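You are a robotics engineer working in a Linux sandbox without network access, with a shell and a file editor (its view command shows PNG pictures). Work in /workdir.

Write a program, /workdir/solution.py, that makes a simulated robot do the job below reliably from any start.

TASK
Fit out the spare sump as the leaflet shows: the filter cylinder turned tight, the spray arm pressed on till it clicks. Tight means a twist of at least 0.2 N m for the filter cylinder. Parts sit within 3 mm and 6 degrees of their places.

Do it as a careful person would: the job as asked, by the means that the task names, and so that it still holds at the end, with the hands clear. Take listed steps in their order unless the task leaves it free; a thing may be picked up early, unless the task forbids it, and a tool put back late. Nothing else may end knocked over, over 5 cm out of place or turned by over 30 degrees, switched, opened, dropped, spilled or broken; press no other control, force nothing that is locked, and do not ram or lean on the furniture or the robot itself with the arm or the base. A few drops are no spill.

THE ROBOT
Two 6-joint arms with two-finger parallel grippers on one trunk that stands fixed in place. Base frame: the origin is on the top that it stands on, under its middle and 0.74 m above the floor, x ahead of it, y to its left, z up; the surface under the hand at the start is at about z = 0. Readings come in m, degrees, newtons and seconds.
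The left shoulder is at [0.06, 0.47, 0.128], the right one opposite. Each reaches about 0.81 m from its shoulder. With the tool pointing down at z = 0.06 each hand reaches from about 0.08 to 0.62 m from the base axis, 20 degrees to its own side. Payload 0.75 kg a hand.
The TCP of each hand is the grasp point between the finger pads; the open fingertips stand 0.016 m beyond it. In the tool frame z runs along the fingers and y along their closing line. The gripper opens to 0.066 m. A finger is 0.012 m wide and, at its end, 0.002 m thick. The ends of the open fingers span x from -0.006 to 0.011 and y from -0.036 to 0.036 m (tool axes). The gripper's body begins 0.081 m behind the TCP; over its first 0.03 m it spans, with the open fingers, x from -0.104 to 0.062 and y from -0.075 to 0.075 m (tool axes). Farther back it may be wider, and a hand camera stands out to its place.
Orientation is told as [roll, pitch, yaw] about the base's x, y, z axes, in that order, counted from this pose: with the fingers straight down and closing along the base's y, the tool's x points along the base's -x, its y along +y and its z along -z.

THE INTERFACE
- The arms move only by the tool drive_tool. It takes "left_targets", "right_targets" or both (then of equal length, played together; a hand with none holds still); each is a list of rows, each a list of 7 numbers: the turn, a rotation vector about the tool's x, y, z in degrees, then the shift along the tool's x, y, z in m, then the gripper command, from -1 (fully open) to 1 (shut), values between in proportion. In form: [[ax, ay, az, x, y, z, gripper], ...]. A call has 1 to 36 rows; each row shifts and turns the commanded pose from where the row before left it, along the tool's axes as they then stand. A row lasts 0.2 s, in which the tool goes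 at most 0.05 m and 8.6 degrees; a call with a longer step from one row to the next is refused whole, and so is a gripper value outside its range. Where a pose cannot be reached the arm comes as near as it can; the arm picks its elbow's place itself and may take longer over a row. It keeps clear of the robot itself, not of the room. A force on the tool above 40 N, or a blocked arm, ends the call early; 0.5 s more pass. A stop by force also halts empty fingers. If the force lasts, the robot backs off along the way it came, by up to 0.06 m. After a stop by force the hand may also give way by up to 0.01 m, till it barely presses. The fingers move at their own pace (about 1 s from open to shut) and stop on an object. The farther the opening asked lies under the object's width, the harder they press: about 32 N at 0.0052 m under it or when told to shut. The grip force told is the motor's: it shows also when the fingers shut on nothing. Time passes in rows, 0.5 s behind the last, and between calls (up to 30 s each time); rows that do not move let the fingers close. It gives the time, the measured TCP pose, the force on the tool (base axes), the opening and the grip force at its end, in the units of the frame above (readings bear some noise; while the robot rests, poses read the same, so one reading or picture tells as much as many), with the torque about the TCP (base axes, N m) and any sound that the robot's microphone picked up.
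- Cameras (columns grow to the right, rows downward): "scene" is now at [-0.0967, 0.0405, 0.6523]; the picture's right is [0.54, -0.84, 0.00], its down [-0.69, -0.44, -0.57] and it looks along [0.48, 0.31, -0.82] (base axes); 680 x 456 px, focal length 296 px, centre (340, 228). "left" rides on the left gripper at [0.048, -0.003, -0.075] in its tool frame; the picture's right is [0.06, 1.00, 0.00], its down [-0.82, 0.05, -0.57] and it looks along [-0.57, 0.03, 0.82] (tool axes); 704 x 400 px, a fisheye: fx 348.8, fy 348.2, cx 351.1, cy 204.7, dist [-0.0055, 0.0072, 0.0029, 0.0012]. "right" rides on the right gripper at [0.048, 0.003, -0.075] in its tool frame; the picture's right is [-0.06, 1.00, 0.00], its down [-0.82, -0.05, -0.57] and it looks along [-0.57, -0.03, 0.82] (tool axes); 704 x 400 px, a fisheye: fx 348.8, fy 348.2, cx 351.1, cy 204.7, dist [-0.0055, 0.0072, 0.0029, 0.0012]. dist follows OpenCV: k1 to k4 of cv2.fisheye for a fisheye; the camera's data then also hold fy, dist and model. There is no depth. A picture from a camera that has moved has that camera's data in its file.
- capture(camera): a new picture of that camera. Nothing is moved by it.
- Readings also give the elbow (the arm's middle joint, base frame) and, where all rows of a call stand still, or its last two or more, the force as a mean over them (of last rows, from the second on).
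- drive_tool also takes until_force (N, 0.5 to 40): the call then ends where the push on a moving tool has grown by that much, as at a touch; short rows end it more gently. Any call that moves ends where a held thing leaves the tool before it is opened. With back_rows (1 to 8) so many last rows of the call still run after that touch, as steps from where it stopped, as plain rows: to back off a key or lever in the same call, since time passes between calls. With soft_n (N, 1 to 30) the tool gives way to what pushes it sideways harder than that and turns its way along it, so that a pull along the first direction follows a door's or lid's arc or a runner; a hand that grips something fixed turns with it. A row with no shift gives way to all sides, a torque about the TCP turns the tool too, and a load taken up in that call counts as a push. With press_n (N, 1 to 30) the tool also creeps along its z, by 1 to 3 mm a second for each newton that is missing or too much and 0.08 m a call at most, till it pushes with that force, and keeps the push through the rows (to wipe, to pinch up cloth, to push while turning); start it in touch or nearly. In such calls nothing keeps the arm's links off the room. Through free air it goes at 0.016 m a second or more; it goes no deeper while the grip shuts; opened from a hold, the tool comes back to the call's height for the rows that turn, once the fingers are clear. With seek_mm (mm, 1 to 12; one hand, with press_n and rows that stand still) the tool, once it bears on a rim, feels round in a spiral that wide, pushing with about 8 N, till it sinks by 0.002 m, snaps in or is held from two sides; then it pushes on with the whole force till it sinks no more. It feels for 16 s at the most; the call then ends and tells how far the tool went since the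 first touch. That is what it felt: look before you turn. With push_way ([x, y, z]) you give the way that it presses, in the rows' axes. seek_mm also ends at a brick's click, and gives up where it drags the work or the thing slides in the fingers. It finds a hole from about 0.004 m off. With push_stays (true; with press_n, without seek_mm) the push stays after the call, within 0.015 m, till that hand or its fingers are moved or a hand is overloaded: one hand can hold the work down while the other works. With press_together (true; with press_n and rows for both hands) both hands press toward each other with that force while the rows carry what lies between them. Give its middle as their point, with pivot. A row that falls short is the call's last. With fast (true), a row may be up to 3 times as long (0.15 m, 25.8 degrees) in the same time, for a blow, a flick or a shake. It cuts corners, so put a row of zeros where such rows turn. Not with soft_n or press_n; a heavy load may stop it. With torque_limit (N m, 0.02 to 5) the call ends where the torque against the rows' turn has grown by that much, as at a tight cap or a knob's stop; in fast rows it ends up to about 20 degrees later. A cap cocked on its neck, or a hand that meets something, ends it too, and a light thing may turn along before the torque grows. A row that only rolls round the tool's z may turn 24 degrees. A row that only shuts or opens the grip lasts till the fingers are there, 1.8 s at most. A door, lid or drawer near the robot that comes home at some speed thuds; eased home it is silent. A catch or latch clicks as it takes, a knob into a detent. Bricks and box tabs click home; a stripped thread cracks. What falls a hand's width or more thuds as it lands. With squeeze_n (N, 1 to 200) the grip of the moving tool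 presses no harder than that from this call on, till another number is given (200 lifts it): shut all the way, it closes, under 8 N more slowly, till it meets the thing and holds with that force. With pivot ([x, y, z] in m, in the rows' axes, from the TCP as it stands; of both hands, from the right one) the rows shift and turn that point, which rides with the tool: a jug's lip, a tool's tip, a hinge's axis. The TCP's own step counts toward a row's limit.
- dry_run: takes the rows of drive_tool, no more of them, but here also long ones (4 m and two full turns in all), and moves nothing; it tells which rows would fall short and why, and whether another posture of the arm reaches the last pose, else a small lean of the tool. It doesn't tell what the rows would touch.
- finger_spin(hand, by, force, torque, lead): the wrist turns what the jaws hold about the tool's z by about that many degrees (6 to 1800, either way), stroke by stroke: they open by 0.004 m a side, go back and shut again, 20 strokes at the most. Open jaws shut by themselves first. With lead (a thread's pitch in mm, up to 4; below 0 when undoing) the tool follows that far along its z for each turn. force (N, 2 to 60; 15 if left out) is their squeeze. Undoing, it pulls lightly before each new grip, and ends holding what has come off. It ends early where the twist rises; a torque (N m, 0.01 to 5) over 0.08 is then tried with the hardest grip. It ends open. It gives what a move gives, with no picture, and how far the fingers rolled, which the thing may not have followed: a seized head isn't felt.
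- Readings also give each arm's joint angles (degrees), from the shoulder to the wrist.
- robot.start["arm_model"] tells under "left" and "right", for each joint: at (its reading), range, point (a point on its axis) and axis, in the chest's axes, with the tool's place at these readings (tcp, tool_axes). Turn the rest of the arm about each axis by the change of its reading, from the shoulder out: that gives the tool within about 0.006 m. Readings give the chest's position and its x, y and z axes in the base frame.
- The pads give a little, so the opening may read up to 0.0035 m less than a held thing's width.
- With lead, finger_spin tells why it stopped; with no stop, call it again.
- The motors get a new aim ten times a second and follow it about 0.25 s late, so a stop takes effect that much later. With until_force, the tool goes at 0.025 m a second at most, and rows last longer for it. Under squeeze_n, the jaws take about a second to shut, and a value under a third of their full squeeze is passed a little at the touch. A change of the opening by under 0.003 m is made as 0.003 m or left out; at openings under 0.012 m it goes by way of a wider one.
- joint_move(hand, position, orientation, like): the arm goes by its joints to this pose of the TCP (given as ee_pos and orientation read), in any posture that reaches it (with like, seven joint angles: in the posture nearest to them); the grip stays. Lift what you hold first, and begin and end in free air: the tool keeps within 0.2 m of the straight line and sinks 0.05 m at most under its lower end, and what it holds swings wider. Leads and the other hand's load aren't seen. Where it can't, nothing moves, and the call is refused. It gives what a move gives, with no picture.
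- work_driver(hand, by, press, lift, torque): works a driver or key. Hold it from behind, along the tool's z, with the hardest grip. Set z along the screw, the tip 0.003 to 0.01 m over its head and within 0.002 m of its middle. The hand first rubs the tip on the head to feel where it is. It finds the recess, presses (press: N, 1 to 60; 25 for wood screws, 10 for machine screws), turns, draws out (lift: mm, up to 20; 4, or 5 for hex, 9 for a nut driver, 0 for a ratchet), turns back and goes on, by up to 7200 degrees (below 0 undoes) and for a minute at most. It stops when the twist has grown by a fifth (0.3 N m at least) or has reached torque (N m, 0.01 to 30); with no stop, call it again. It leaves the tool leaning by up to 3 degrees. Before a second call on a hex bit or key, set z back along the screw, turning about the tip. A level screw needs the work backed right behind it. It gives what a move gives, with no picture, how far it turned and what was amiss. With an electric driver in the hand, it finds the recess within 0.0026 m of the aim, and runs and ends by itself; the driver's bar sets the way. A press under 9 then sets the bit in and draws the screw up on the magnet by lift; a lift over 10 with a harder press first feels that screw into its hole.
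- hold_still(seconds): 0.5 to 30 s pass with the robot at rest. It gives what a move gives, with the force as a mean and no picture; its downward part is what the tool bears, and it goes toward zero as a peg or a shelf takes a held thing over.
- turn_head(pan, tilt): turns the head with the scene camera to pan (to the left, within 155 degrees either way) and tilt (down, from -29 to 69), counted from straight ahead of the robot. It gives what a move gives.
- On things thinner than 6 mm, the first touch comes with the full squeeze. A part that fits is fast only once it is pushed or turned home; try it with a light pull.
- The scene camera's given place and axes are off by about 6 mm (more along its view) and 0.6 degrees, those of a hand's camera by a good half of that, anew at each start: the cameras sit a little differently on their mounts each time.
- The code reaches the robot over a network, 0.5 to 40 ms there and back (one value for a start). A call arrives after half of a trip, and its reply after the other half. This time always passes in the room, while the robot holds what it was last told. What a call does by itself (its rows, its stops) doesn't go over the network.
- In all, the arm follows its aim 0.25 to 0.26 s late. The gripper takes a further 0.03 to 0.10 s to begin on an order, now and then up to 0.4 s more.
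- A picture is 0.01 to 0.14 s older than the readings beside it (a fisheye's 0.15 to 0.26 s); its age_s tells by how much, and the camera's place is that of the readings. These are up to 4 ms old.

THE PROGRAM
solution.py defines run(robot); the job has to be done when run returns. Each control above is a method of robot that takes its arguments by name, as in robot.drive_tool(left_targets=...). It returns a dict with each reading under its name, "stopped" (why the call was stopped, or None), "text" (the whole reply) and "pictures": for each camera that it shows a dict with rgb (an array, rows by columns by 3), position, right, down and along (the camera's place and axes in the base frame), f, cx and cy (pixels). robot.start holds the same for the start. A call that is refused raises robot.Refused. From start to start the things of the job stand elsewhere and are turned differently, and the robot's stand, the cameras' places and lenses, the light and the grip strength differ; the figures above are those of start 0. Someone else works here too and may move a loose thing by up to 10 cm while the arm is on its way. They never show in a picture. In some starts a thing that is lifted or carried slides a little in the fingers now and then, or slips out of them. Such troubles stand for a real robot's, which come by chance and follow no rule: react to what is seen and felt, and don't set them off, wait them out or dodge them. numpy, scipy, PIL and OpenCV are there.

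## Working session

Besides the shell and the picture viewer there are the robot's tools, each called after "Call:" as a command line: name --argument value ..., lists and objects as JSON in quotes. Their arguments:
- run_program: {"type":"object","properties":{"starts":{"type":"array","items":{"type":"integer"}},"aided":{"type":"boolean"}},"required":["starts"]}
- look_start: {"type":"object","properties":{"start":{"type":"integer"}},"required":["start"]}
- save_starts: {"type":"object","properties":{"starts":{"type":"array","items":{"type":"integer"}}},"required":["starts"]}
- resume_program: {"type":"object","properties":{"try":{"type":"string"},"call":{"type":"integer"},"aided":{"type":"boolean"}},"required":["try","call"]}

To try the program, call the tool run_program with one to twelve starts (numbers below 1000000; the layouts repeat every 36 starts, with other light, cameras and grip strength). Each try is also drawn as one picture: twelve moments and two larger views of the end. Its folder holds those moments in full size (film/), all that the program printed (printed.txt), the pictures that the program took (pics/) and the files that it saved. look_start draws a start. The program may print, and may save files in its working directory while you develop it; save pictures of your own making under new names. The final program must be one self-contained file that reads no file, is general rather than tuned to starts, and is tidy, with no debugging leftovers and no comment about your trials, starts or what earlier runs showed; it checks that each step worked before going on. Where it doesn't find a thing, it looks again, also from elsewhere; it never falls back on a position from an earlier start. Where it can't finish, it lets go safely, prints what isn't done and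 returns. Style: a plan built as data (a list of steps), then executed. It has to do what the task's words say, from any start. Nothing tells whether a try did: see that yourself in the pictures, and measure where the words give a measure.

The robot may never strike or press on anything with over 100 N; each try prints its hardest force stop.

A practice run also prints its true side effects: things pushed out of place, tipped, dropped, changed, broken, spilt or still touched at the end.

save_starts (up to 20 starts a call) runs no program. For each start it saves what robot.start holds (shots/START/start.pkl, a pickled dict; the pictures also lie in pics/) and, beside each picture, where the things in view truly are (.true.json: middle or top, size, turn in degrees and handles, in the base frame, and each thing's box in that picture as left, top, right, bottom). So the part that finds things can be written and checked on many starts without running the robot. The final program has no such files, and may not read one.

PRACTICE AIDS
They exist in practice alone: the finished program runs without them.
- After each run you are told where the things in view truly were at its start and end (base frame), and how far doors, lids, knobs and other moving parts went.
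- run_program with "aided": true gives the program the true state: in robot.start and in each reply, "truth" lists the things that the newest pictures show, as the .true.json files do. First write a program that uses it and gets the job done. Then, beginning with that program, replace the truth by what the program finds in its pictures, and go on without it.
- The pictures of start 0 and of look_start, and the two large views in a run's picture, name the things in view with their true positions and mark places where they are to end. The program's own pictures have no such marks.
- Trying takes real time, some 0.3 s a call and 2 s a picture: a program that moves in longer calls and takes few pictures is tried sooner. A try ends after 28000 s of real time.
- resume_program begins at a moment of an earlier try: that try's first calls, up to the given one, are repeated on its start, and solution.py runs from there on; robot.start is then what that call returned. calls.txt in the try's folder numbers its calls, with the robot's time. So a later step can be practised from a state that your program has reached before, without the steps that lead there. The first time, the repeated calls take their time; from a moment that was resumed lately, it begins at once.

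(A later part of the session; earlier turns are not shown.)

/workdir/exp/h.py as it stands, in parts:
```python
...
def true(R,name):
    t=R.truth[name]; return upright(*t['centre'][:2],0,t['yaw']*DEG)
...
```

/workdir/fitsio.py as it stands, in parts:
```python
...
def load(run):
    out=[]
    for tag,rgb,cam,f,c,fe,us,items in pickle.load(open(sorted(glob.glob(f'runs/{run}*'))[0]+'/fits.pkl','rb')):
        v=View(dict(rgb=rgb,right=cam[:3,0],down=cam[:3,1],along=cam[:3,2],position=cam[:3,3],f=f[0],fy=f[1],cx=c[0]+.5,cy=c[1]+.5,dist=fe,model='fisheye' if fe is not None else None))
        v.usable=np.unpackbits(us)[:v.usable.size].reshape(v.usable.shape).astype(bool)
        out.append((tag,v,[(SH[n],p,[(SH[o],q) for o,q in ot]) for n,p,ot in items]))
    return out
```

```bash
cd /workdir && cat exp/rec.py exp/h.py exp/e4.py exp/e6.py exp/e7.py mk.py core.py
```

```text
import pickle
np.set_printoptions(linewidth=200,suppress=True)
class Rec:
    def __init__(s,robot): s.r=robot; s.start=robot.start; s.Refused=robot.Refused; s.log=[]; s.f=open('log.txt','w'); s.n=0; s.truth={}; s.see(robot.start)
    def see(s,r):
        for t in r.get('truth') or []:
            if isinstance(t,dict) and 'name' in t: s.truth[t['name']]=t
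    def __getattr__(s,name):
        def call(**k):
            r=getattr(s.r,name)(**k); s.n+=1; s.see(r); s.log.append((name,k,r)); 
            o={a:b for a,b in k.items() if not a.endswith('targets')}
            extra=[l for l in r['text'].split('\n') if not l.startswith(('left_','right_','chest','head pan','t:','right joints','left joints','stops so far','stopped in'))]
            if name not in('capture','hold_still') and (o or extra): s.say(f'#{s.n}',name,o,r['stopped'],extra)
            return r
        return call
    def say(s,*a): print(*a,file=s.f,flush=True)
    def dump(s): pickle.dump((s.start,s.log),open('log.pkl','wb')); pickle.dump(FITS,open('fits.pkl','wb'))
U=np.array([1e3,1e3,1e3,57.3,57.3,57.3])
def fmt(t): return f"{(t[:3,3]*1e3).round(1)} z{(np.degrees(t[:2,2])).round(1)} yaw{np.degrees(yaw_of(t)):.1f}"
DRAW=[]; FITS=[]
def draw(view,items,tag):
    FITS.append((tag,view.rgb.astype(np.uint8),view.camera,view.focal,view.centre,view.fisheye,np.packbits(view.usable),[(sh.name,pl,[(o.name,p) for o,p in ot]) for sh,pl,ot in items]))
    im=np.clip((view.rgb[:,:,::-1]/255.)**.75*255,0,255).astype(np.uint8).copy()
    im[~view.usable]=(im[~view.usable]*.7+(40,0,0)).astype(np.uint8)
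    for k,(sh,pl,ot) in enumerate(items):
        e,px,n=view.shown_edges(sh,pl,ot)
        for u,v in px[view.usable[view.index(px)]]: cv2.circle(im,(int(u*4),int(v*4)),4,[(0,255,0),(0,0,255),(255,0,255)][k%3],-1,cv2.LINE_AA,2)
    cv2.putText(im,f"{len(DRAW)} {tag}",(5,20),0,0.7,(0,255,255),2); cv2.imwrite(f'd{len(DRAW):03d}.jpg',im); DRAW.append(tag)
def hand(yaw,tilt=0): return pose(axes=turn(UP*yaw*DEG)@TOOL_DOWN@turn(np.array([0,-tilt*DEG,0])))
def grasp(x,z,yaw,tilt): return pose((x,0,z))@hand(yaw,tilt)@pose((-.003,0,-.008))
def look(A,R,shape,place,fixed=False,others=(),reach=.02,view=None,yaws=(0,),depth=.001):
    view=view or A.picture()
    start,sc=view.search(shape,place,reach,depth,yaws,others)
    exp=place if fixed else upright(*start[:2,3],place[2,3] if place[2,3]>.02 else 0,yaw_of(start))
    fit=view.refine(shape,start,A.sighting(exp,fixed)[1],others,exp)
    draw(view,[(shape,fit.pose,others)],shape.name)
    p=A.learn(view,fit,exp,fixed) if fit.good else place
    R.say(f'   d{len(DRAW)-1} look',shape.name,round(sc,2),round(fit.support,2),fit.count,fmt(p),'slack',np.degrees(A.slack).round(1))
    return p if fit.good else None
def held(A,R,shape,rel,view=None):
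    view=view or A.picture(); exp=A.tool@rel
    start,sc=view.search(shape,exp,.006,.006)
    fit=view.refine(shape,start,spread(*[.003]*3,*[4*DEG]*3),(),exp); draw(view,[(shape,fit.pose,())],'held')
    R.say(f'   d{len(DRAW)-1} held',shape.name,round(sc,2),round(fit.support,2),fit.count,(offset(exp,fit.pose)*U).round(1),'gap',A.gap,'F',A.force)
    return (inverse(A.tool)@fit.pose if fit.good else rel),view
def st(A,R,tag,target=None):
    R.say(f'#{R.n}',tag,fmt(A.tool),'miss',None if target is None else (offset(target,A.tool)*U).round(1),'F',A.force,A.torque,'gap',A.gap)
def true(R,name):
    t=R.truth[name]; return upright(*t['centre'][:2],0,t['yaw']*DEG)
def pick(A,R,shape,name,x,z,yaw,tilt,opening=WIDEST):
  for attempt in range(3):
    p=true(R,name); 
    if not shape.period: p=upright(*p[:2,3])
    g=grasp(x,z,yaw-np.degrees(yaw_of(p)) if attempt==0 or not shape.period else yw,tilt); yw=yaw-np.degrees(yaw_of(p)) if attempt==0 else yw
    A.opening=opening
    back=lambda p,d: p@g@pose((0,0,-d))
    A.move(raised(A.tool,max(0,.19-A.tool[2,3])),raised(back(p,.1),.19-back(p,.1)[2,3]),back(p,.1))
    p=look(A,R,shape,p,depth=.012)
    if p is None: continue
    A.move(back(p,.05)); p=look(A,R,shape,p,reach=.008)
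    if p is None: continue
    A.move(back(p,.025)); p=look(A,R,shape,p,reach=.005)
    if p is None: continue
    A.settle(back(p,.025)); st(A,R,'above',back(p,.025))
    A.move(back(p,0),stride=.008); st(A,R,'down',back(p,0)); A.settle(back(p,0),.0015); st(A,R,'settled',back(p,0))
    rel=inverse(A.tool)@p
    A.set_opening(SHUT); st(A,R,'shut',back(p,0))
    rel,_=held(A,R,shape,rel)
    A.move(raised(A.tool,.03),stride=.01); rel,_=held(A,R,shape,rel)
    return rel
  raise Trouble('pick')
def down(A,R,at,hs,shape,rel):
    for h in hs:
        A.move(at(h),stride=.005); st(A,R,f'h{h}',at(h))
        if A.force[2]>10: break
    held(A,R,shape,rel)
def body(R):
    A=Arm(R,'right'); A.move(upright(.25,-.35,.25)@hand(0)); A.picture()
    A.sump=upright(.32,-.165,0,-np.pi/2)
    for p,y in (((.28,-.17,.22),0),((.31,-.14,.2),60),((.32,-.125,.19),0)):
        A.move(pose(p)@hand(y)); S=look(A,R,SUMP,A.sump,True,reach=.025,depth=.018)
    rel=pick(A,R,SCREEN,'flat filter screen',-.04,.013,60,15)
    def at(h): return raised(S,h)@inverse(rel)
    A.move(pose((.28,-.03,.18),A.tool[:3,:3])); 
    A.move(at(.16)); rel,v=held(A,R,SCREEN,rel); A.settle(at(.152)); st(A,R,'over',at(.152))
    down(A,R,at,(.13,.12,.11,.09,.08,.076,.072,.068,.064),SCREEN,rel)
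    A.set_opening(.056); A.move(raised(A.tool,.07)); A.opening=WIDEST; A.move(pose((.29,-.18,.19))@hand(0)); 
    seated=raised(S,DISH_FLOOR); look(A,R,SCREEN,seated,others=[(SUMP,S)],reach=.006)
    rel=pick(A,R,CYLINDER,'filter cylinder',0,.059,20,0)
    A.move(raised(A.tool,.08))
    def at(h,yaw=0): return S@upright(BORE_X,0,h,(70+yaw)*DEG)@inverse(rel)
    A.move(at(.10)); rel,v=held(A,R,CYLINDER,rel)
    sc=look(A,R,SCREEN,raised(S,DISH_FLOOR),others=[(SUMP,S),(CYLINDER,A.tool@rel)],reach=.006,view=v)
    A.move(at(.08),stride=.01); A.settle(at(.08)); st(A,R,'over',at(.08)); held(A,R,CYLINDER,rel)
    down(A,R,at,(.072,.066,.05,.03,.025,.022,.019,.016),CYLINDER,rel)
    R.say('rel',inverse(S)@A.tool@rel)
    # turn
    A.move(A.tool); A.move(A.tool)
    for i in range(4):
        A.drive([pose(axes=turn(UP*4*DEG))]*2); st(A,R,'turn')
    A.picture()
def run(robot):
    R=Rec(robot)
    try: body(R)
    finally: R.dump()
def body(R):
    A=Arm(R,'right'); A.slack=np.array([-0.6,-0.3,0.3,4.5,1.2,-1.8])*DEG; A.doubt*=.02; A.opening=0
    R.truth.update({t['name']:t for t in __import__('json').load(open('/workdir/shots/2/pics/000_scene.true.json'))['things'] if t['name'] not in R.truth}) if 0 else None
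    for n,c,y in (('bearing ring',[.275,-.395,0],0),('strainer basket',[.365,-.492,0],-73),('short spray arm',[.36,-.323,0],-1)): R.truth[n]=dict(centre=c,yaw=y)
    A.drive([pose((0,0,-.004))]); A.set_opening(WIDEST); A.move(raised(A.tool,.08)); A.move(pose((.31,-.196,.17))@hand(50))
    A.sump=upright(.309,-.156,0,-np.pi/2); oth=[(SCREEN,raised(A.sump,.072)),(CYLINDER,A.sump@upright(.04,0,.027))]
    S=look(A,R,SUMP,A.sump,True,others=oth,reach=.005)
    C=S@upright(.04,0,.027,np.pi/2)
    def at(yaw,h=0): return raised(C@hand(yaw)@pose((-.001,0,-.067)),h)
    for s in range(4):
        if s==0: A.move(at(120,.03)); A.settle(at(120,.03)); A.move(at(120),stride=.008)
        else: A.move(*[at(y) for y in range(15,121,15)])
        A.settle(at(120)); A.set_opening(SHUT); st(A,R,'shut',at(120))
        A.drive([pose((0,0,.00004),turn(UP*3*DEG))]*35,torque_limit=.25); st(A,R,'turned'); R.say([(t['centre'][2],t['yaw']) for t in A.reply['truth'] if t['name']=='filter cylinder'])
        if A.reply['stopped']:
            for i in range(12):
                A.drive([pose(axes=turn(UP*2*DEG))]); st(A,R,'more'); R.say([(t['centre'][2],t['yaw']) for t in A.reply['truth'] if t['name']=='filter cylinder'])
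                if A.torque[2]>.6: break
            break
        A.set_opening(WIDEST); C=raised(C,-.0012)
    A.set_opening(WIDEST); A.move(raised(A.tool,.04),stride=.01)
    oth[1]=(CYLINDER,S@upright(.04,0,.025)); look(A,R,CYLINDER,oth[1][1],others=[(SUMP,S),oth[0]],reach=.004)
    rel=pick(A,R,BASKET,'strainer basket',0,.051,107,0,.04)
    A.move(raised(A.tool,.1))
    def at(h): return S@upright(BORE_X,0,h,0)@inverse(rel)
    A.move(at(.12)); rel,v=held(A,R,BASKET,rel); look(A,R,SUMP,A.sump,True,others=oth+[(BASKET,A.tool@rel)],reach=.004,view=v)
    A.move(at(.10),stride=.01); A.settle(at(.10)); st(A,R,'over',at(.10))
    down(A,R,at,(.085,.07,.06,.055,.052,.049,.046,.043,.04,.037),BASKET,rel)
    A.set_opening(.03); A.move(raised(A.tool,.04)); A.set_opening(WIDEST); look(A,R,BASKET,S@upright(BORE_X,0,.0535),others=[(SUMP,S)]+oth,reach=.004,depth=.006); oth.append((BASKET,S@upright(BORE_X,0,.0535)))
    rel=pick(A,R,RING,'bearing ring',0,.010,0,0,.055)
    A.move(raised(A.tool,.14))
    def at(h): return S@upright(SPINDLE_X,0,h,np.pi/2)@inverse(rel)
    A.move(at(.165)); rel,v=held(A,R,RING,rel); S=look(A,R,SUMP,A.sump,True,others=oth+[(RING,A.tool@rel)],reach=.004,view=v)
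    A.move(at(.152),stride=.01); A.settle(at(.152)); st(A,R,'over',at(.152)); held(A,R,RING,rel)
    down(A,R,at,(.145,.14,.135,.125,.119,.116,.113,.11,.107),RING,rel)
    A.set_opening(.05); A.move(raised(A.tool,.05)); A.set_opening(WIDEST); look(A,R,RING,S@upright(SPINDLE_X,0,.116),others=[(SUMP,S)]+oth,reach=.004,depth=.006); oth.append((RING,S@upright(SPINDLE_X,0,.116)))
    rel=pick(A,R,SPRAY_ARM,'short spray arm',0,.012,20,0,.06)
    A.move(raised(A.tool,.14))
    def at(h): return S@upright(SPINDLE_X,0,h,np.pi)@inverse(rel)
    A.move(at(.17)); rel,v=held(A,R,SPRAY_ARM,rel); S=look(A,R,SUMP,A.sump,True,others=oth+[(SPRAY_ARM,A.tool@rel)],reach=.004,view=v)
    A.move(at(.152),stride=.01); A.settle(at(.152)); st(A,R,'over',at(.152)); held(A,R,SPRAY_ARM,rel)
    down(A,R,at,(.145,.14,.135,.132,.129,.126,.123),SPRAY_ARM,rel)
    for i in range(6):
        A.drive([pose((0,0,.001))]*3); st(A,R,'press',at(.128))
    held(A,R,SPRAY_ARM,rel)
    A.move(A.tool); A.set_opening(WIDEST); A.move(raised(A.tool,.05)); look(A,R,SPRAY_ARM,S@upright(SPINDLE_X,0,.128),reach=.004,depth=.006)
def run(robot):
    R=Rec(robot)
    try: body(R)
    finally: R.dump()
def body(R):
    A=Arm(R,'right'); A.slack=np.array([-0.6,-0.3,0.3,4.7,1.4,-1.8])*DEG; A.doubt*=.02; A.opening=0
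    T0=pose((.3097,-.1965,.160))@hand(90)
    def tr(): return [(t['centre'],t['yaw'],t['tilt']) for t in R.capture(camera='right')['truth'] if t['name']=='strainer basket']
    R.say(tr())
    for dx,dy in ((0,0),(2,0),(-2,0),(0,2),(0,-2),(3,3),(-3,-3)):
        T=nudged(T0,np.r_[dx,dy,0,0,0,0]*1e-3); A.move(T,stride=.01); A.settle(T); st(A,R,f'=== over {dx} {dy}',T); R.say(tr())
        A.move(raised(T,-.02),stride=.003,until_force=5); st(A,R,'touch',T); R.say(tr())
        if A.reply['stopped']:
            t=A.reply['t']; A.drive([np.eye(4)]*5,press_n=6,seek_mm=5); st(A,R,'seek',T); R.say(tr(),A.reply['t']-t)
        A.move(raised(A.tool,.16-A.tool[2,3]),stride=.008)
def run(robot):
    R=Rec(robot)
    try: body(R)
    finally: R.dump()
# usage: python3 mk.py [last module letter] [experiment file]  -> solution.py
import sys,glob
last=sys.argv[1] if len(sys.argv)>1 else 'z'
t=''.join(open(f).read().rstrip('\n')+'\n\n\n' for f in sorted(glob.glob(f'/workdir/src/[a-{last}]*.py'))).rstrip('\n')+'\n'
for f in sys.argv[2:]: t+='\n\n'+open(f).read()
open('/workdir/solution.py','w').write(t)
import glob,pickle
exec(''.join(open(f).read() for f in sorted(glob.glob('/workdir/src/[a-y]*.py'))))
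```

View /workdir/start0/pics/000_scene.png

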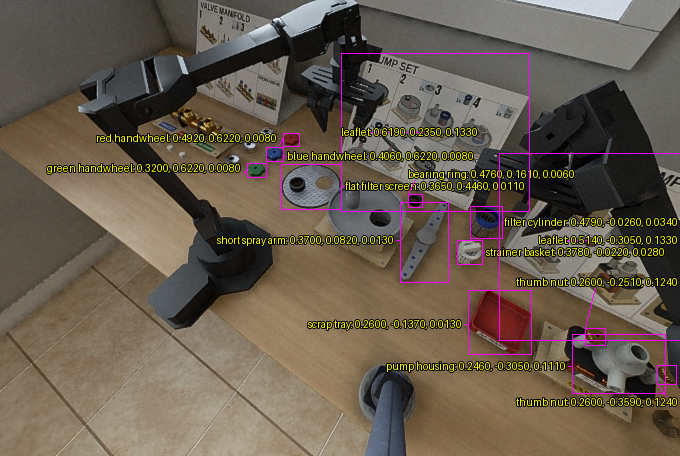

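```bash
cd /workdir && python3 tab.py && cat tab.py && python3 -c "
import json
d=json.load(open('shots/2/pics/000_scene.true.json'))
print(json.dumps(d)[:3000])"; cat runs/015_start2/log.txt | tail -70 | cut -c1-220
```

```text
  0 flat(0.365,+0.446, -46,t0) beari(0.476,+0.161, +89,t0) strai(0.378,-0.022, -45,t0) short(0.370,+0.082,  +2,t0) filte(0.479,-0.026,+172,t0) 
      L [0.3223, 0.313, 0.2766] R [0.2856, -0.0339, 0.2744] [32.6, 55.3] [-0.0967  0.0405  0.6523] [[0.619, 0.235, 0.133], [0.514, -0.305, 0.133]]
  1 flat(0.282,+0.163,+165,t0) beari(0.410,-0.323, +38,t0) strai(0.122,-0.317, +25,t0) short(0.228,-0.214,  -3,t0) filte(0.448,-0.149, -44,t0) 
      L [0.3004, 0.4693, 0.324] R [0.3121, -0.4186, 0.3304] [5.1, 58.2] [-0.0885  0.0063  0.6487] [[0.514, -0.605, 0.133]]
  2 flat(0.289,+0.066,+171,t0) beari(0.275,-0.395, -15,t0) strai(0.365,-0.492, -73,t0) short(0.360,-0.323,  -1,t0) filte(0.450,-0.415, -75,t0) 
      L [0.3962, 0.4691, 0.2998] R [0.3251, -0.4418, 0.3062] [-21.6, 50.4] [-0.0853 -0.0296  0.6591] [[0.618, 0.525, 0.133]]
  3 flat(0.372,+0.447,+175,t0) beari(0.355,-0.150,-166,t0) strai(0.339,-0.016,+159,t0) short(0.322,+0.076,  +5,t0) filte(0.428,-0.010, -87,t0) 
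      L [0.2859, 0.2093, 0.309] R [0.2815, -0.0605, 0.2747] [17.3, 52.1] [-0.0849  0.0233  0.6568] [[0.514, -0.305, 0.133], [0.613, 0.209, 0.133]]
  4 flat(0.230,+0.144,+174,t0) beari(0.460,-0.205,+108,t0) strai(0.368,-0.377, +88,t0) short(0.308,-0.285,  +3,t0) filte(0.499,-0.323, -93,t0) 
      L [0.2997, 0.4699, 0.324] R [0.3199, -0.4057, 0.3363] [-14.4, 50.7] [-0.0825 -0.0199  0.6587] [[0.514, -0.605, 0.133]]
  5 flat(0.262,+0.464, -84,t0) beari(0.197,-0.030, -52,t0) strai(0.343,-0.022, +90,t0) short(0.360,+0.077,  -1,t0) filte(0.458,-0.034, +24,t0) 
      L [0.2938, 0.2992, 0.3527] R [0.3005, -0.4702, 0.3243] [26.7, 57.5] [-0.0951  0.0327  0.6497] [[0.514, -0.305, 0.133], [0.611, 0.23, 0.133]]
  6 flat(0.197,+0.176, -86,t0) beari(0.519,-0.326,+106,t0) strai(0.366,-0.386,-108,t0) short(0.290,-0.248,  +6,t0) filte(0.449,-0.144,+122,t0) 
      L [0.3958, 0.4698, 0.2692] R [0.407, -0.3928, 0.2761] [-5.8, 51.9] [-0.0816 -0.008   0.657 ] [[0.514, -0.605, 0.133]]
  7 flat(0.349,+0.429,+158,t0) beari(0.425,-0.003,-114,t0) strai(0.151,-0.009,-154,t0) short(0.313,+0.076,  +2,t0) filte(0.334,-0.019, -95,t0) 
      L [0.3282, 0.2599, 0.2759] R [0.2856, -0.0352, 0.2771] [28.1, 56.1] [-0.0945  0.0349  0.6514] [[0.611, 0.253, 0.133], [0.514, -0.305, 0.133]]
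  8 flat(0.169,+0.237, +34,t0) beari(0.467,-0.236, +26,t0) strai(0.207,-0.211, -44,t0) short(0.177,-0.083,  -3,t0) filte(0.368,-0.175,-168,t0) 
      L [0.2998, 0.471, 0.316] R [0.2911, -0.2014, 0.3216] [13.1, 68.0] [-0.1025  0.0133  0.6375] []
  9 flat(0.343,+0.130, -38,t0) beari(0.106,-0.219,+105,t0) strai(0.448,-0.308, +18,t0) short(0.360,-0.223,  -1,t0) filte(0.457,-0.138, +61,t0) 
      L [0.3958, 0.4689, 0.2705] R [0.2906, -0.3379, 0.2774] [0.9, 57.8] [-0.0877  0.0011  0.6492] [[0.618, 0.625, 0.133]]
 10 flat(0.338,+0.086, -66,t0) beari(0.418,-0.361, -20,t0) strai(0.325,-0.321, -57,t0) short(0.110,-0.200, -30,t0) filte(0.584,-0.359, -16,t0) 
      L [0.3958, 0.47, 0.2711] R [0.3036, -0.3809, 0.2773] [-10.7, 57.7] [-0.089  -0.0134  0.6493] [[0.618, 0.575, 0.133]]
 11 flat(0.330,+0.088, -62,t0) beari(0.258,-0.378,+155,t0) strai(0.373,-0.367, -52,t0) short(0.271,-0.270,  -4,t0) filte(0.499,-0.370, -99,t0) 
      L [0.2999, 0.4703, 0.324] R [0.2581, -0.3301, 0.369] [-21.0, 58.5] [-0.092  -0.0262  0.646 ] [[0.618, 0.575, 0.133]]
 12 flat(0.355,+0.440,+124,t0) beari(0.293,-0.001, -13,t0) strai(0.381,-0.041, -79,t0) short(0.333,+0.072,-179,t0) filte(0.568,+0.004, +12,t0) 
      L [0.3341, 0.2526, 0.2762] R [0.3004, -0.4698, 0.3241] [33.4, 60.8] [-0.1027  0.0377  0.6455] [[0.602, 0.359, 0.133], [0.514, -0.305, 0.133]]
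 13 flat(0.307,+0.179, +91,t0) beari(0.166,-0.354,-135,t0) strai(0.357,-0.332,-105,t0) short(0.297,-0.228,  -9,t0) filte(0.494,-0.329, +84,t0) 
      L [0.3004, 0.4701, 0.3241] R [0.2543, -0.333, 0.3706] [-14.8, 60.9] [-0.0938 -0.0176  0.6454] []
 14 flat(0.287,+0.153, -22,t0) beari(0.622,-0.327,+128,t0) strai(0.327,-0.318, -48,t0) short(0.197,-0.220,+172,t0) filte(0.423,-0.202, +96,t0) 
      L [0.3002, 0.4713, 0.3237] R [0.2874, -0.3042, 0.3547] [-15.9, 55.1] [-0.0875 -0.0207  0.6527] []
 15 flat(0.398,+0.466, -88,t0) beari(0.211,-0.012,-131,t0) strai(0.367,-0.056, -99,t0) short(0.358,+0.081,  +2,t0) filte(0.493,-0.031, +75,t0) 
      L [0.3572, 0.2778, 0.2756] R [0.2862, -0.0313, 0.2736] [21.0, 64.2] [-0.1     0.023   0.6416] [[0.616, 0.235, 0.133], [0.514, -0.305, 0.133]]
 16 flat(0.397,+0.178, +92,t0) beari(0.353,-0.300,  +3,t0) strai(0.471,-0.200, +40,t0) short(0.242,-0.216,  -9,t0) filte(0.558,-0.340, -76,t0) 
      L [0.3958, 0.4686, 0.2699] R [0.3104, -0.2805, 0.2767] [-7.5, 62.0] [-0.0935 -0.0088  0.6441] [[0.619, 0.625, 0.133]]
 17 flat(0.365,+0.085,-164,t0) beari(0.174,-0.341, +91,t0) strai(0.447,-0.195,-153,t0) short(0.365,-0.276,  +1,t0) filte(0.555,-0.325,-108,t0) 
      L [0.3005, 0.4688, 0.3238] R [0.2919, -0.4282, 0.3532] [-28.2, 56.0] [-0.0945 -0.0352  0.6515] [[0.618, 0.575, 0.133]]
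 18 flat(0.306,+0.460, -78,t0) beari(0.204,-0.044,  -1,t0) strai(0.336,-0.018, +78,t0) short(0.323,+0.073,  -3,t0) filte(0.418,-0.040, -99,t0) 
      L [0.3586, 0.3095, 0.2761] R [0.3004, -0.4703, 0.3242] [25.2, 50.6] [-0.0875  0.0341  0.6587] [[0.621, 0.228, 0.133], [0.514, -0.305, 0.133]]
 19 flat(0.353,+0.436,-112,t0) beari(0.136,+0.000,+140,t0) strai(0.351,-0.026,-133,t0) short(0.343,+0.079,  -3,t0) filte(0.443,-0.020, -79,t0) 
      L [0.3277, 0.2611, 0.2761] R [0.2853, -0.0359, 0.2742] [28.2, 55.7] [-0.0942  0.0353  0.6519] [[0.619, 0.235, 0.133], [0.514, -0.305, 0.133]]
 20 flat(0.385,+0.460, -78,t0) beari(0.157,+0.038,-113,t0) strai(0.448,-0.029,-149,t0) short(0.360,+0.077,  -1,t0) filte(0.361,-0.089, -89,t0) 
      L [0.3632, 0.2985, 0.2759] R [0.3004, -0.47, 0.3243] [34.8, 57.2] [-0.1001  0.0416  0.65  ] [[0.616, 0.225, 0.133], [0.514, -0.305, 0.133]]
 21 flat(0.337,+0.169,  +3,t0) beari(0.312,-0.313,-101,t0) strai(0.100,-0.223,-170,t0) short(0.356,-0.226,  +6,t0) filte(0.467,-0.318,-110,t0) 
      L [0.3959, 0.4686, 0.2707] R [0.3008, -0.3595, 0.277] [4.2, 60.3] [-0.091   0.005   0.6461] [[0.618, 0.625, 0.133]]
 22 flat(0.351,+0.035,+134,t0) beari(0.268,-0.414,-124,t0) strai(0.415,-0.421, -19,t0) short(0.329,-0.336,  -5,t0) filte(0.519,-0.431,+144,t0) 
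      L [0.3002, 0.4696, 0.3242] R [0.2625, -0.3792, 0.3519] [-15.2, 58.1] [-0.0906 -0.0189  0.6489] [[0.618, 0.525, 0.133]]
 23 flat(0.369,+0.096, +24,t0) beari(0.219,-0.331, -81,t0) strai(0.358,-0.354, +73,t0) short(0.272,-0.267,  -1,t0) filte(0.478,-0.380,-111,t0) 
      L [0.3004, 0.4707, 0.3242] R [0.3115, -0.384, 0.3337] [-16.9, 54.1] [-0.0856 -0.0226  0.6521] [[0.618, 0.575, 0.133]]
 24 flat(0.209,+0.135,-177,t0) beari(0.184,-0.304, -60,t0) strai(0.382,-0.339, -44,t0) short(0.237,-0.211,  -7,t0) filte(0.495,-0.295, -88,t0) 
      L [0.2999, 0.4702, 0.3235] R [0.2785, -0.3647, 0.3681] [-5.7, 57.0] [-0.0872 -0.0072  0.6502] []
 25 flat(0.345,+0.148,+149,t0) beari(0.117,-0.268,+141,t0) strai(0.392,-0.301,-141,t0) short(0.331,-0.216,  +0,t0) filte(0.481,-0.303, -84,t0) 
      L [0.3957, 0.4716, 0.2689] R [0.3585, -0.393, 0.2767] [7.5, 53.6] [-0.0837  0.0101  0.6547] []
 26 flat(0.284,+0.446,-150,t0) beari(0.442,+0.157, +86,t0) strai(0.178,-0.003,-110,t0) short(0.368,+0.086,  +3,t0) filte(0.382,-0.033, -82,t0) 
      L [0.3008, 0.2917, 0.3464] R [0.3005, -0.4704, 0.3241] [20.9, 64.8] [-0.1007  0.0226  0.6409] [[0.514, -0.305, 0.133], [0.619, 0.235, 0.133]]
 27 flat(0.224,+0.164,-168,t0) beari(0.110,-0.189, -51,t0) strai(0.466,-0.122, +90,t0) short(0.333,-0.245,  +3,t0) filte(0.432,-0.326, +87,t0) 
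      L [0.3967, 0.4714, 0.3016] R [0.3132, -0.2779, 0.3082] [-6.5, 62.3] [-0.0938 -0.0075  0.6438] [[0.619, 0.625, 0.133]]
 28 flat(0.350,+0.148, +23,t0) beari(0.238,-0.336, -64,t0) strai(0.360,-0.337, -17,t0) short(0.259,-0.199,+162,t0) filte(0.471,-0.306, -82,t0) 
      L [0.3958, 0.4689, 0.2703] R [0.3065, -0.4175, 0.2775] [-16.7, 53.5] [-0.0862 -0.0222  0.6548] []
 29 flat(0.350,+0.439, +53,t0) beari(0.210,-0.015, -32,t0) strai(0.415,-0.010,-178,t0) short(0.362,+0.072,  -4,t0) filte(0.538,-0.036,-119,t0) 
      L [0.3712, 0.3184, 0.2763] R [0.3003, -0.47, 0.3243] [14.7, 48.6] [-0.0805  0.0209  0.6617] [[0.619, 0.235, 0.133], [0.514, -0.305, 0.133]]
 30 flat(0.367,+0.163, -82,t0) beari(0.469,-0.166,-162,t0) strai(0.608,-0.331,+156,t0) short(0.218,-0.223, -37,t0) filte(0.424,-0.337,+119,t0) 
      L [0.2995, 0.4717, 0.3116] R [0.2965, -0.2949, 0.3179] [-11.8, 57.3] [-0.0888 -0.0149  0.6498] []
 31 flat(0.386,+0.432, +66,t0) beari(0.345,-0.012, +37,t0) strai(0.529,-0.036,-156,t0) short(0.360,+0.077,  -1,t0) filte(0.426,-0.022, -92,t0) 
      L [0.2898, 0.204, 0.2757] R [0.3006, -0.4703, 0.3244] [25.7, 56.1] [-0.0931  0.0323  0.6514] [[0.514, -0.305, 0.133], [0.619, 0.235, 0.133]]
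 32 flat(0.371,+0.136, +79,t0) beari(0.449,-0.336, +31,t0) strai(0.608,-0.337,+151,t0) short(0.247,-0.230,  +0,t0) filte(0.337,-0.318,+170,t0) 
      L [0.3956, 0.4714, 0.2701] R [0.3079, -0.3941, 0.2772] [6.4, 59.2] [-0.0899  0.0078  0.6474] []
 33 flat(0.297,+0.179, +92,t0) beari(0.183,-0.191, +92,t0) strai(0.454,-0.313,+157,t0) short(0.360,-0.223,  -1,t0) filte(0.117,-0.179, -93,t0) 
      L [0.3965, 0.4714, 0.2716] R [0.3294, -0.4152, 0.2773] [-3.2, 65.1] [-0.0971 -0.0036  0.6406] []
 34 flat(0.336,+0.431, +34,t0) beari(0.153,+0.041,+131,t0) strai(0.365,-0.069, +16,t0) short(0.351,+0.080,  +0,t0) filte(0.506,-0.028,-110,t0) 
      L [0.3487, 0.2802, 0.2765] R [0.3, -0.469, 0.3238] [14.9, 51.8] [-0.0837  0.0203  0.6572] [[0.616, 0.251, 0.133], [0.514, -0.305, 0.133]]
 35 flat(0.228,+0.144,+103,t0) beari(0.230,-0.276, +99,t0) strai(0.370,-0.335, -25,t0) short(0.319,-0.201,  +1,t0) filte(0.123,-0.301,+178,t0) 
      L [0.3962, 0.4714, 0.2707] R [0.3383, -0.4937, 0.2773] [6.9, 64.9] [-0.0971  0.0076  0.6408] [[0.514, -0.605, 0.133]]
 36 flat(0.365,+0.446, -46,t0) beari(0.476,+0.161, +89,t0) strai(0.378,-0.022, -45,t0) short(0.370,+0.082,  +2,t0) filte(0.479,-0.026,+172,t0) 
      L [0.365, 0.3661, 0.2997] R [0.3005, -0.4706, 0.3243] [12.0, 63.4] [-0.0962  0.0136  0.6424] [[0.619, 0.235, 0.133], [0.514, -0.305, 0.133]]
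 37 flat(0.282,+0.163,+165,t0) beari(0.410,-0.323, +38,t0) strai(0.122,-0.317, +25,t0) short(0.228,-0.214,  -3,t0) filte(0.448,-0.149, -44,t0) 
      L [0.3006, 0.4689, 0.3244] R [0.2771, -0.3148, 0.3584] [-8.3, 54.4] [-0.0846 -0.011   0.6536] []
 72 flat(0.365,+0.446, -46,t0) beari(0.476,+0.162, +89,t0) strai(0.378,-0.022, -45,t0) short(0.370,+0.083,  +2,t0) filte(0.479,-0.026,+173,t0) 
      L [0.2971, 0.2953, 0.2768] R [0.2853, -0.0368, 0.2745] [26.8, 59.2] [-0.0971  0.0318  0.6474] [[0.619, 0.235, 0.133], [0.514, -0.305, 0.133]]
 73 flat(0.282,+0.163,+165,t0) beari(0.411,-0.322, +38,t0) strai(0.122,-0.317, +25,t0) short(0.228,-0.214,  -3,t0) filte(0.448,-0.149, -44,t0) 
      L [0.3, 0.4696, 0.3243] R [0.2519, -0.3354, 0.3741] [-9.7, 55.2] [-0.0859 -0.0128  0.6526] []
{'thumb nut', 'scrap tray', 'red handwheel', 'strainer basket', 'blue handwheel', 'stem cap', 'short spray arm', 'new impeller', 'filter cylinder', 'flat filter screen', 'bearing ring', 'scaled impeller', 'leaflet', 'green handwheel', 'pump housing', 'chrome cover'}
import json,glob,pickle,os
names=set()
for s in sorted(int(x) for x in os.listdir('shots')):
    T={}
    for c in ['scene','left','right']:
        for t in json.load(open(f'shots/{s}/pics/000_{c}.true.json'))['things']:
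            names.add(t['name'])
            T.setdefault(t['name'],[])
            if t['centre'] not in [a['centre'] for a in T[t['name']]]: T[t['name']].append(t)
    d=pickle.load(open(f'shots/{s}/start.pkl','rb'))
    o=f'{s:3d} '
    for n in T:
        if any(k in n for k in ['filter','bearing','strainer','spray','sump']):
            for t in T[n]:
                o+=f"{n.split()[0][:5]}({t['centre'][0]:.3f},{t['centre'][1]:+.3f},{t['yaw']:+4.0f},t{t['tilt']}) "
    print(o)
    print('      L',d['left_ee_pos'],'R',d['right_ee_pos'],d['head pan, tilt'],d['pictures']['scene']['position'], [t['centre'] for t in T.get('leaflet',[])])
print(names)
{"time_s": 0.0, "things": [{"name": "flat filter screen", "centre": [0.289, 0.066, 0.011], "size": [0.176, 0.176, 0.021], "yaw": 171.0, "tilt": 0, "foot_top_z": [0.0, 0.021], "box": [192, 272, 274, 347]}, {"name": "bearing ring", "centre": [0.275, -0.395, 0.006], "size": [0.038, 0.038, 0.012], "yaw": -15.0, "tilt": 0, "foot_top_z": [0.0, 0.012], "box": [410, 244, 426, 259]}, {"name": "strainer basket", "centre": [0.365, -0.492, 0.028], "size": [0.052, 0.052, 0.055], "yaw": -73.0, "tilt": 0, "foot_top_z": [0.0, 0.055], "box": [424, 201, 445, 224]}, {"name": "short spray arm", "centre": [0.36, -0.323, 0.013], "size": [0.273, 0.05, 0.026], "yaw": -1.0, "tilt": 0, "foot_top_z": [0.0, 0.026], "box": [356, 198, 405, 278]}, {"name": "filter cylinder", "centre": [0.45, -0.415, 0.034], "size": [0.059, 0.059, 0.067], "yaw": -75.0, "tilt": 0, "foot_top_z": [0.0, 0.067], "box": [384, 181, 407, 211]}, {"name": "thumb nut", "centre": [0.26, -0.651, 0.124], "size": [0.026, 0.026, 0.016], "yaw": -90.0, "tilt": 0, "foot_top_z": [0.116, 0.131], "box": [517, 193, 531, 203]}, {"name": "leaflet", "centre": [0.618, 0.525, 0.133], "size": [0.42,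 0.193, 0.265], "yaw": -90.0, "tilt": 0, "foot_top_z": [0.0, 0.265], "box": [0, 131, 121, 287]}, {"name": "scrap tray", "centre": [0.26, -0.537, 0.013], "size": [0.1, 0.1, 0.025], "yaw": -92.0, "tilt": 0, "foot_top_z": [0.0, 0.025], "box": [443, 219, 497, 261]}, {"name": "chrome cover", "centre": [0.385, 0.31, 0.011], "size": [0.049, 0.049, 0.022], "yaw": 90.0, "tilt": 0, "foot_top_z": [0.0, 0.022], "box": [98, 292, 127, 315]}, {"name": "stem cap", "centre": [0.24, 0.465, 0.008], "size": [0.018, 0.018, 0.016], "yaw": 90.0, "tilt": 0, "foot_top_z": [0.0, 0.016], "box": [4, 394, 22, 407]}, {"name": "chrome cover", "centre": [0.465, 0.307, 0.011], "size": [0.049, 0.049, 0.022], "yaw": 90.0, "tilt": 0, "foot_top_z": [0.0, 0.022], "box": [103, 263, 130, 284]}, {"name": "pump housing", "centre": [0.247, -0.705, 0.111], "size": [0.126, 0.086, 0.062], "yaw": -90.0, "tilt": 0, "foot_top_z": [0.08, 0.142], "box": [512, 184, 559, 219]}, {"name": "chrome cover", "centre": [0.305, 0.307, 0.011], "size": [0.049, 0.049, 0.022], "yaw": 90.0, "tilt": 0, "foot_top_z": [0.0, 0.022], "box": [96, 324, 127, 350]}, {"name": "thumb nut", "centre": [0.26, -0.759, 0.124], "size": [0.026, 0.026, 0.016], "yaw": -90.0, "tilt": 0, "foot_top_z": [0.116, 0.131], "box": [551, 183, 565, 193]}, {"name": "blue handwheel", "centre": [0.406, 0.222, 0.008], "size": [0.053, 0.053, 0.016], "yaw": -90.0, "tilt": 0, "foot_top_z": [0.0, 0.016], "box": [142, 272, 169, 295]}, {"name": "green handwheel", "centre": [0.32, 0.222, 0.008], "size": [0.053, 0.053, 0.016], "yaw": -56.0, "tilt": 0, "foot_top_z": [0.0, 0.016], "box": [143, 305, 170, 329]}]}
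[(0.058, 93.0)]
#37 more [ 310.1 -195.9   92.4] z[0.7 0.4] yaw-102.8 miss None F [3.  0.5 0. ] [0.02 0.43 1.23] gap 0.0559
[(0.058, 92.0)]
   d1 look filter cylinder 0.95 0.84 96 [ 309.7 -197.4   23.8] z[-0.1 -0.1] yaw-89.8 slack [-0.6 -0.3  0.3  4.6  1.3 -1.8]
   d2 look strainer basket 0.98 0.97 90 [ 360.3 -483.1    1.2] z[-0.2 -0. ] yaw-73.0 slack [-0.6 -0.3  0.3  4.6  1.3 -1.8]
   d3 look strainer basket 0.97 0.88 81 [ 359.2 -483.7    0.5] z[-0.1  0. ] yaw-72.2 slack [-0.6 -0.3  0.3  4.6  1.3 -1.8]
   d4 look strainer basket 0.97 0.86 76 [ 359.1 -483.7    0.3] z[-0.2  0. ] yaw-72.6 slack [-0.6 -0.3  0.3  4.6  1.4 -1.8]
#51 above [ 358.  -481.2   83.7] z[0.3 0. ] yaw-72.5 miss [ 0.1 -0.4 -0.6  0.  -0.1  0. ] F [ 4.1 -0.3  0.8] [-0.02  0.04 -0.06] gap 0.0399
#52 down [ 359.5 -481.4   61.3] z[ 0.3 -0.1] yaw-72.2 miss [ 1.4 -0.5  2.  -0.1 -0.1  0.3] F [1.7 0.7 2.6] [-0.02  0.05  0.02] gap 0.0399
#52 settled [ 359.5 -481.4   61.3] z[ 0.3 -0.1] yaw-72.2 miss [ 1.4 -0.5  2.  -0.1 -0.1  0.3] F [1.7 0.7 2.6] [-0.02  0.05  0.02] gap 0.0399
#53 shut [ 359.7 -482.1   60.5] z[ 0.4 -0.2] yaw-72.2 miss [ 1.6 -1.2  1.2 -0.2 -0.3  0.4] F [ 2.8 -1.   4.1] [0.04 0.09 0.  ] gap 0.0106
   d5 held strainer basket 0.77 0.91 53 [ 1.5  0.7  0.4 -0.5 -0.9  0.1] gap 0.0106 F [2.  0.  4.8]
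   d6 held strainer basket 0.77 0.86 50 [-0.3  0.3  0.1  0.4  0.5  0.9] gap 0.0106 F [ 0.1 -0.4 -2.8]
   d7 held strainer basket 0.73 0.86 50 [ 0.8 -0.6 -0.1 -0.8 -1.2 -0.3] gap 0.0106 F [-2.7 -2.8 -1.9]
   d8 look sump 0.78 0.99 96 [ 309.2 -157.9   -0.7] z[-0.   0.1] yaw-90.0 slack [-0.6 -0.3  0.3  4.7  1.4 -1.8]
#63 over [ 310.2 -196.3  159.8] z[-1.3  0.8] yaw-89.9 miss [ 0.5  0.2 -0.5 -0.2 -0.   0.3] F [-0.7  0.8 -2. ] [-0.04  0.01 -0.02] gap 0.0106
#64 h0.085 [ 313.8 -195.1  150.3] z[-0.7  1.7] yaw-90.4 miss [ 4.1  1.3  5.   0.7 -0.6 -0.3] F [-0.5  0.2  8.7] [-0.11  0.    0.  ] gap 0.0106
#65 h0.07 [ 311.8 -194.8  148.9] z[0.  2.5] yaw-90.3 miss [ 2.   1.7 18.5  1.5 -1.3 -0.2] F [-5.7 -5.3 32.5] [-0.23  0.15 -0.06] gap 0.011
   d9 held strainer basket 0.72 0.79 48 [ 1.4 -1.2  0.1 -1.3 -1.7 -0.1] gap 0.011 F [-5.1 -5.9 32.5]
   d10 look strainer basket 0.24 0.27 24 [ 309.4 -197.4   53.3] z[-0.2 -0.1] yaw-89.9 slack [-0.6 -0.3  0.3  4.7  1.4 -1.8]
   d11 look bearing ring 0.71 0.66 42 [ 267.2 -388.1    0.2] z[0.1 0. ] yaw5.1 slack [-0.6 -0.3  0.3  4.7  1.4 -1.8]
   d12 look bearing ring 0.74 0.56 37 [ 267.2 -388.8    0.3] z[ 0.1 -0. ] yaw3.5 slack [-0.6 -0.3  0.3  4.7  1.3 -1.8]
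   d13 look bearing ring 0.77 0.58 38 [ 267.  -389.1    0.5] z[ 0.1 -0. ] yaw8.0 slack [-0.6 -0.3  0.3  4.6  1.3 -1.8]
#82 above [ 269.9 -388.2   42.8] z[-0.3  0.2] yaw-172.0 miss [-0.2  0.5 -0.7  0.2  0.2 -0. ] F [ 2.1  0.5 -1.2] [ 0.   -0.05 -0.01] gap 0.0551
#83 down [ 271.1 -389.3   18.4] z[0.2 0.1] yaw-171.8 miss [ 1.1 -0.6 -0.1  0.1 -0.3  0.2] F [1.  1.4 1.1] [ 0.    0.03 -0.07] gap 0.0551
#83 settled [ 271.1 -389.3   18.4] z[0.2 0.1] yaw-171.8 miss [ 1.1 -0.6 -0.1  0.1 -0.3  0.2] F [1.  1.4 1.1] [ 0.    0.03 -0.07] gap 0.0551
#84 shut [ 270.7 -390.6   17.8] z[ 0.2 -0.2] yaw-171.7 miss [ 0.7 -2.  -0.6 -0.2 -0.2  0.3] F [ 0.  -0.8  4. ] [ 0.06 -0.1   0.03] gap 0.0365
   d14 held bearing ring 0.7 0.73 41 [-0.2 -0.7  1.9  0.2  0.2 -0. ] gap 0.0365 F [-2.7 -0.2  3.6]
   d15 held bearing ring 0.93 0.84 47 [-0.   0.   0.1  0.1  0.8  0. ] gap 0.0365 F [ 0.2 -0.6 -3.8]
   d16 held bearing ring 0.8 0.63 36 [ 1.2 -0.3 -1.3  1.1  1.4 -0.1] gap 0.0365 F [-2.  -3.1 -1.2]
   d17 look sump 0.46 0.69 49 [ 308.4 -157.7   -0.4] z[-0.  0.] yaw-89.9 slack [-0.6 -0.3  0.3  4.6  1.3 -1.8]
#95 over [ 310.9 -117.2  168.6] z[ 2.8 -1.6] yaw-179.9 miss [ 0.1 -0.3 -0.4 -0.1 -0.1 -0.2] F [ 2.8  3.5 -0.3] [ 0.05  0.01 -0.06] gap 0.0365
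   d18 held bearing ring 0.76 0.68 38 [-1.1  0.3  1.  -0.7 -2.8  0. ] gap 0.0365 F [3.1 4.2 0.5]
#98 h0.145 [ 310.7 -116.4  162.7] z[ 2.7 -1.5] yaw-179.4 miss [-0.1  0.6  0.7  0.  -0.1  0.3] F [0.2 0.8 1.3] [-0.05 -0.01 -0.01] gap 0.0365
#99 h0.14 [ 310.9 -116.3  157.5] z[ 2.6 -1.6] yaw-179.3 miss [ 0.1  0.7  0.5 -0.1  0.   0.3] F [-0.3  0.6  1.7] [-0.05  0.01 -0.02] gap 0.0365
#100 h0.135 [ 310.5 -117.1  151.1] z[ 2.6 -1.5] yaw-179.4 miss [-0.3 -0.2 -0.9  0.   0.   0.2] F [0.9 1.3 1.6] [-0.05 -0.02  0.02] gap 0.0365
#101 h0.125 [ 311.1 -117.1  144. ] z[ 2.6 -1.4] yaw-179.5 miss [ 0.3 -0.1  2.   0.1 -0.   0.1] F [ 0.2 -0.5  1.4] [-0.08  0.02  0.02] gap 0.0365
#102 h0.119 [ 311.1 -117.   134.2] z[ 2.5 -1.6] yaw-179.7 miss [ 0.3 -0.  -1.9 -0.1  0.2 -0. ] F [-1.  -1.9  2.5] [-0.13  0.08  0.06] gap 0.0365
#103 h0.116 [ 311.  -117.   133.6] z[ 2.5 -1.6] yaw-180.0 miss [ 0.2 -0.   0.6 -0.   0.1 -0.3] F [0.7 3.  2.7] [-0.09  0.11  0.02] gap 0.0365
#104 h0.113 [ 311.2 -117.2  133. ] z[ 2.7 -1.4] yaw-180.0 miss [ 0.5 -0.2  3.   0.2 -0.  -0.3] F [-2.1 -1.7 11.9] [-0.04  0.34 -0.04] gap 0.0365
   d19 held bearing ring 0.69 0.51 29 [-1.5  0.2  1.1 -0.7  0.8  0. ] gap 0.0365 F [-1.7 -1.9 11.7]
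   d20 look bearing ring 0.91 0.62 26 [ 308.4 -117.1  115.7] z[0.1 0. ] yaw-87.6 slack [-0.6 -0.3  0.3  4.6  1.3 -1.8]
   d21 look spray arm 0.79 0.97 99 [ 351.  -314.8    0.3] z[ 0.2 -0.1] yaw-0.6 slack [-0.6 -0.3  0.3  4.6  1.3 -1.8]
   d22 look spray arm 0.81 0.92 105 [ 351.2 -315.6   -0.4] z[0.1 0.1] yaw-0.7 slack [-0.6 -0.3  0.3  4.6  1.3 -1.8]
   d23 look spray arm 0.8 0.9 106 [ 351.2 -315.5   -0.6] z[0.  0.1] yaw-0.7 slack [-0.6 -0.3  0.3  4.6  1.3 -1.8]
#121 above [ 354.3 -314.5   43.9] z[ 0.1 -0.1] yaw-159.8 miss [ 0.3 -0.1 -0.5 -0.  -0.2 -0.1] F [0.5 0.6 1.6] [-0.03  0.05  0.04] gap 0.06
#122 down [ 354.4 -314.6   18.9] z[ 0.3 -0.2] yaw-160.0 miss [ 0.4 -0.2 -0.5 -0.1 -0.3 -0.3] F [ 0.9 -1.3  1.7] [-0.02  0.06  0.03] gap 0.06
#122 settled [ 354.4 -314.6   18.9] z[ 0.3 -0.2] yaw-160.0 miss [ 0.4 -0.2 -0.5 -0.1 -0.3 -0.3] F [ 0.9 -1.3  1.7] [-0.02  0.06  0.03] gap 0.06
#123 shut [ 353.5 -315.    17.5] z[-0.  -0.4] yaw-159.7 miss [-0.5 -0.6 -1.9 -0.3 -0.   0. ] F [0.5 0.6 3.7] [-0.13  0.03 -0.01] gap 0.0486
   d24 held spray arm 0.71 0.84 86 [ 1.3  0.2  1.4  0.2 -0.6 -0.1] gap 0.0486 F [1.2 1.1 3.1]
   d25 held spray arm 0.75 0.84 81 [ 0.   0.   0.   0.2 -0.2  0.1] gap 0.0483 F [ 0.8  0.3 -2.9]
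   d26 held spray arm 0.72 0.8 84 [-0.1  0.2 -0.2  0.1  0.3 -0. ] gap 0.0483 F [-2.7 -3.5 -1.7]
   d27 look sump 0.71 1.0 34 [ 309.3 -157.5   -0.3] z[-0. -0.] yaw-89.9 slack [-0.6 -0.3  0.3  4.6  1.3 -1.8]
#134 over [ 308.3 -115.8  169.8] z[ 0.9 -0.4] yaw-69.1 miss [ 0.2 -0.4 -0.   0.2 -0.1  0.1] F [3.6 3.3 0.2] [-0.07 -0.01  0.  ] gap 0.0483
   d28 held spray arm 0.71 0.82 87 [-0.   0.   0.  -0.   0.1  0. ] gap 0.0483 F [ 3.3  3.5 -0.3]
#137 h0.145 [ 308.5 -115.2  164.3] z[ 0.8 -0.6] yaw-69.4 miss [ 0.4  0.2  1.4  0.   0.1 -0.3] F [0.3 0.2 0.4] [-0.08 -0.01  0.02] gap 0.0483
#138 h0.14 [ 307.9 -115.4  156.3] z[ 0.7 -0.7] yaw-69.5 miss [-0.2  0.  -1.6 -0.1  0.2 -0.4] F [0.8 1.8 1.5] [-0.08  0.07  0.03] gap 0.0483
#139 h0.135 [ 307.9 -115.2  153.5] z[ 0.9 -0.7] yaw-69.0 miss [-0.3  0.3  0.6 -0.1  0.   0.2] F [-1.5  1.3  2.5] [-0.17  0.03 -0.12] gap 0.0483
#140 h0.132 [ 308.  -115.5  151.5] z[ 1.  -0.7] yaw-68.9 miss [-0.2 -0.1  1.7 -0.1 -0.1  0.3] F [-0.9  1.2  3.8] [-0.19  0.12 -0.01] gap 0.0483
#141 h0.129 [ 308.  -115.2  149.5] z[ 0.8 -0.4] yaw-69.2 miss [-0.1  0.2  2.7  0.2  0.1  0. ] F [-1.4 -0.7  8. ] [-0.16  0.16 -0.11] gap 0.0483
#142 h0.126 [ 307.9 -115.2  149.3] z[1. 0.] yaw-69.3 miss [-0.2  0.2  5.4  0.6 -0.1 -0.1] F [-3.9  0.1 15. ] [-0.38  0.43 -0.09] gap 0.0483
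   d29 held spray arm 0.44 0.67 62 [-0.2 -0.5 -0.1 -3.9 -1.   1.3] gap 0.0483 F [-3.8 -2.5 14.5]
#145 press [ 307.8 -115.2  149. ] z[1.3 0.4] yaw-69.3 miss [-0.4  0.2  3.2  1.1 -0.4 -0.1] F [-5.4 -1.6 17.4] [-0.42  0.4  -0.16] gap 0.0483
#146 press [ 307.5 -115.   148.8] z[1.3 0.5] yaw-69.3 miss [-0.7  0.4  3.   1.1 -0.4 -0.2] F [-6.4 -2.9 20.5] [-0.42  0.4  -0.2 ] gap 0.0483
#147 press [ 307.6 -115.1  147.7] z[1.4 0.7] yaw-69.4 miss [-0.6  0.3  1.9  1.3 -0.5 -0.2] F [-6.3 -3.9 23. ] [-0.5   0.51 -0.14] gap 0.0483
#148 press [ 307.4 -114.8  146.6] z[1.4 0.8] yaw-69.4 miss [-0.7  0.6  0.8  1.4 -0.5 -0.2] F [-7.3 -5.2 24.7] [-0.38  0.53 -0.08] gap 0.0483
#149 press [ 307.4 -114.8  146.6] z[1.4 0.8] yaw-69.4 miss [-0.7  0.6  0.8  1.4 -0.5 -0.2] F [-9.2 -6.2 27.1] [-0.53  0.62 -0.15] gap 0.0483
#150 press [ 307.3 -114.8  144.1] z[1.5 1. ] yaw-69.7 miss [-0.9  0.7 -1.7  1.6 -0.6 -0.6] F [-9.8 -7.  26.9] [-0.43  0.47 -0.23] gap 0.0483
   d30 held spray arm 0.43 0.45 40 [-2.  -0.2  0.1 -1.6 -0.4  0.4] gap 0.0479 F [-9.5 -7.5 26.8]
   d31 look spray arm 0.49 0.35 37 [ 309.1 -117.5  127.7] z[-0. -0.] yaw-89.9 slack [-0.6 -0.3  0.3  4.6  1.3 -1.8]
```

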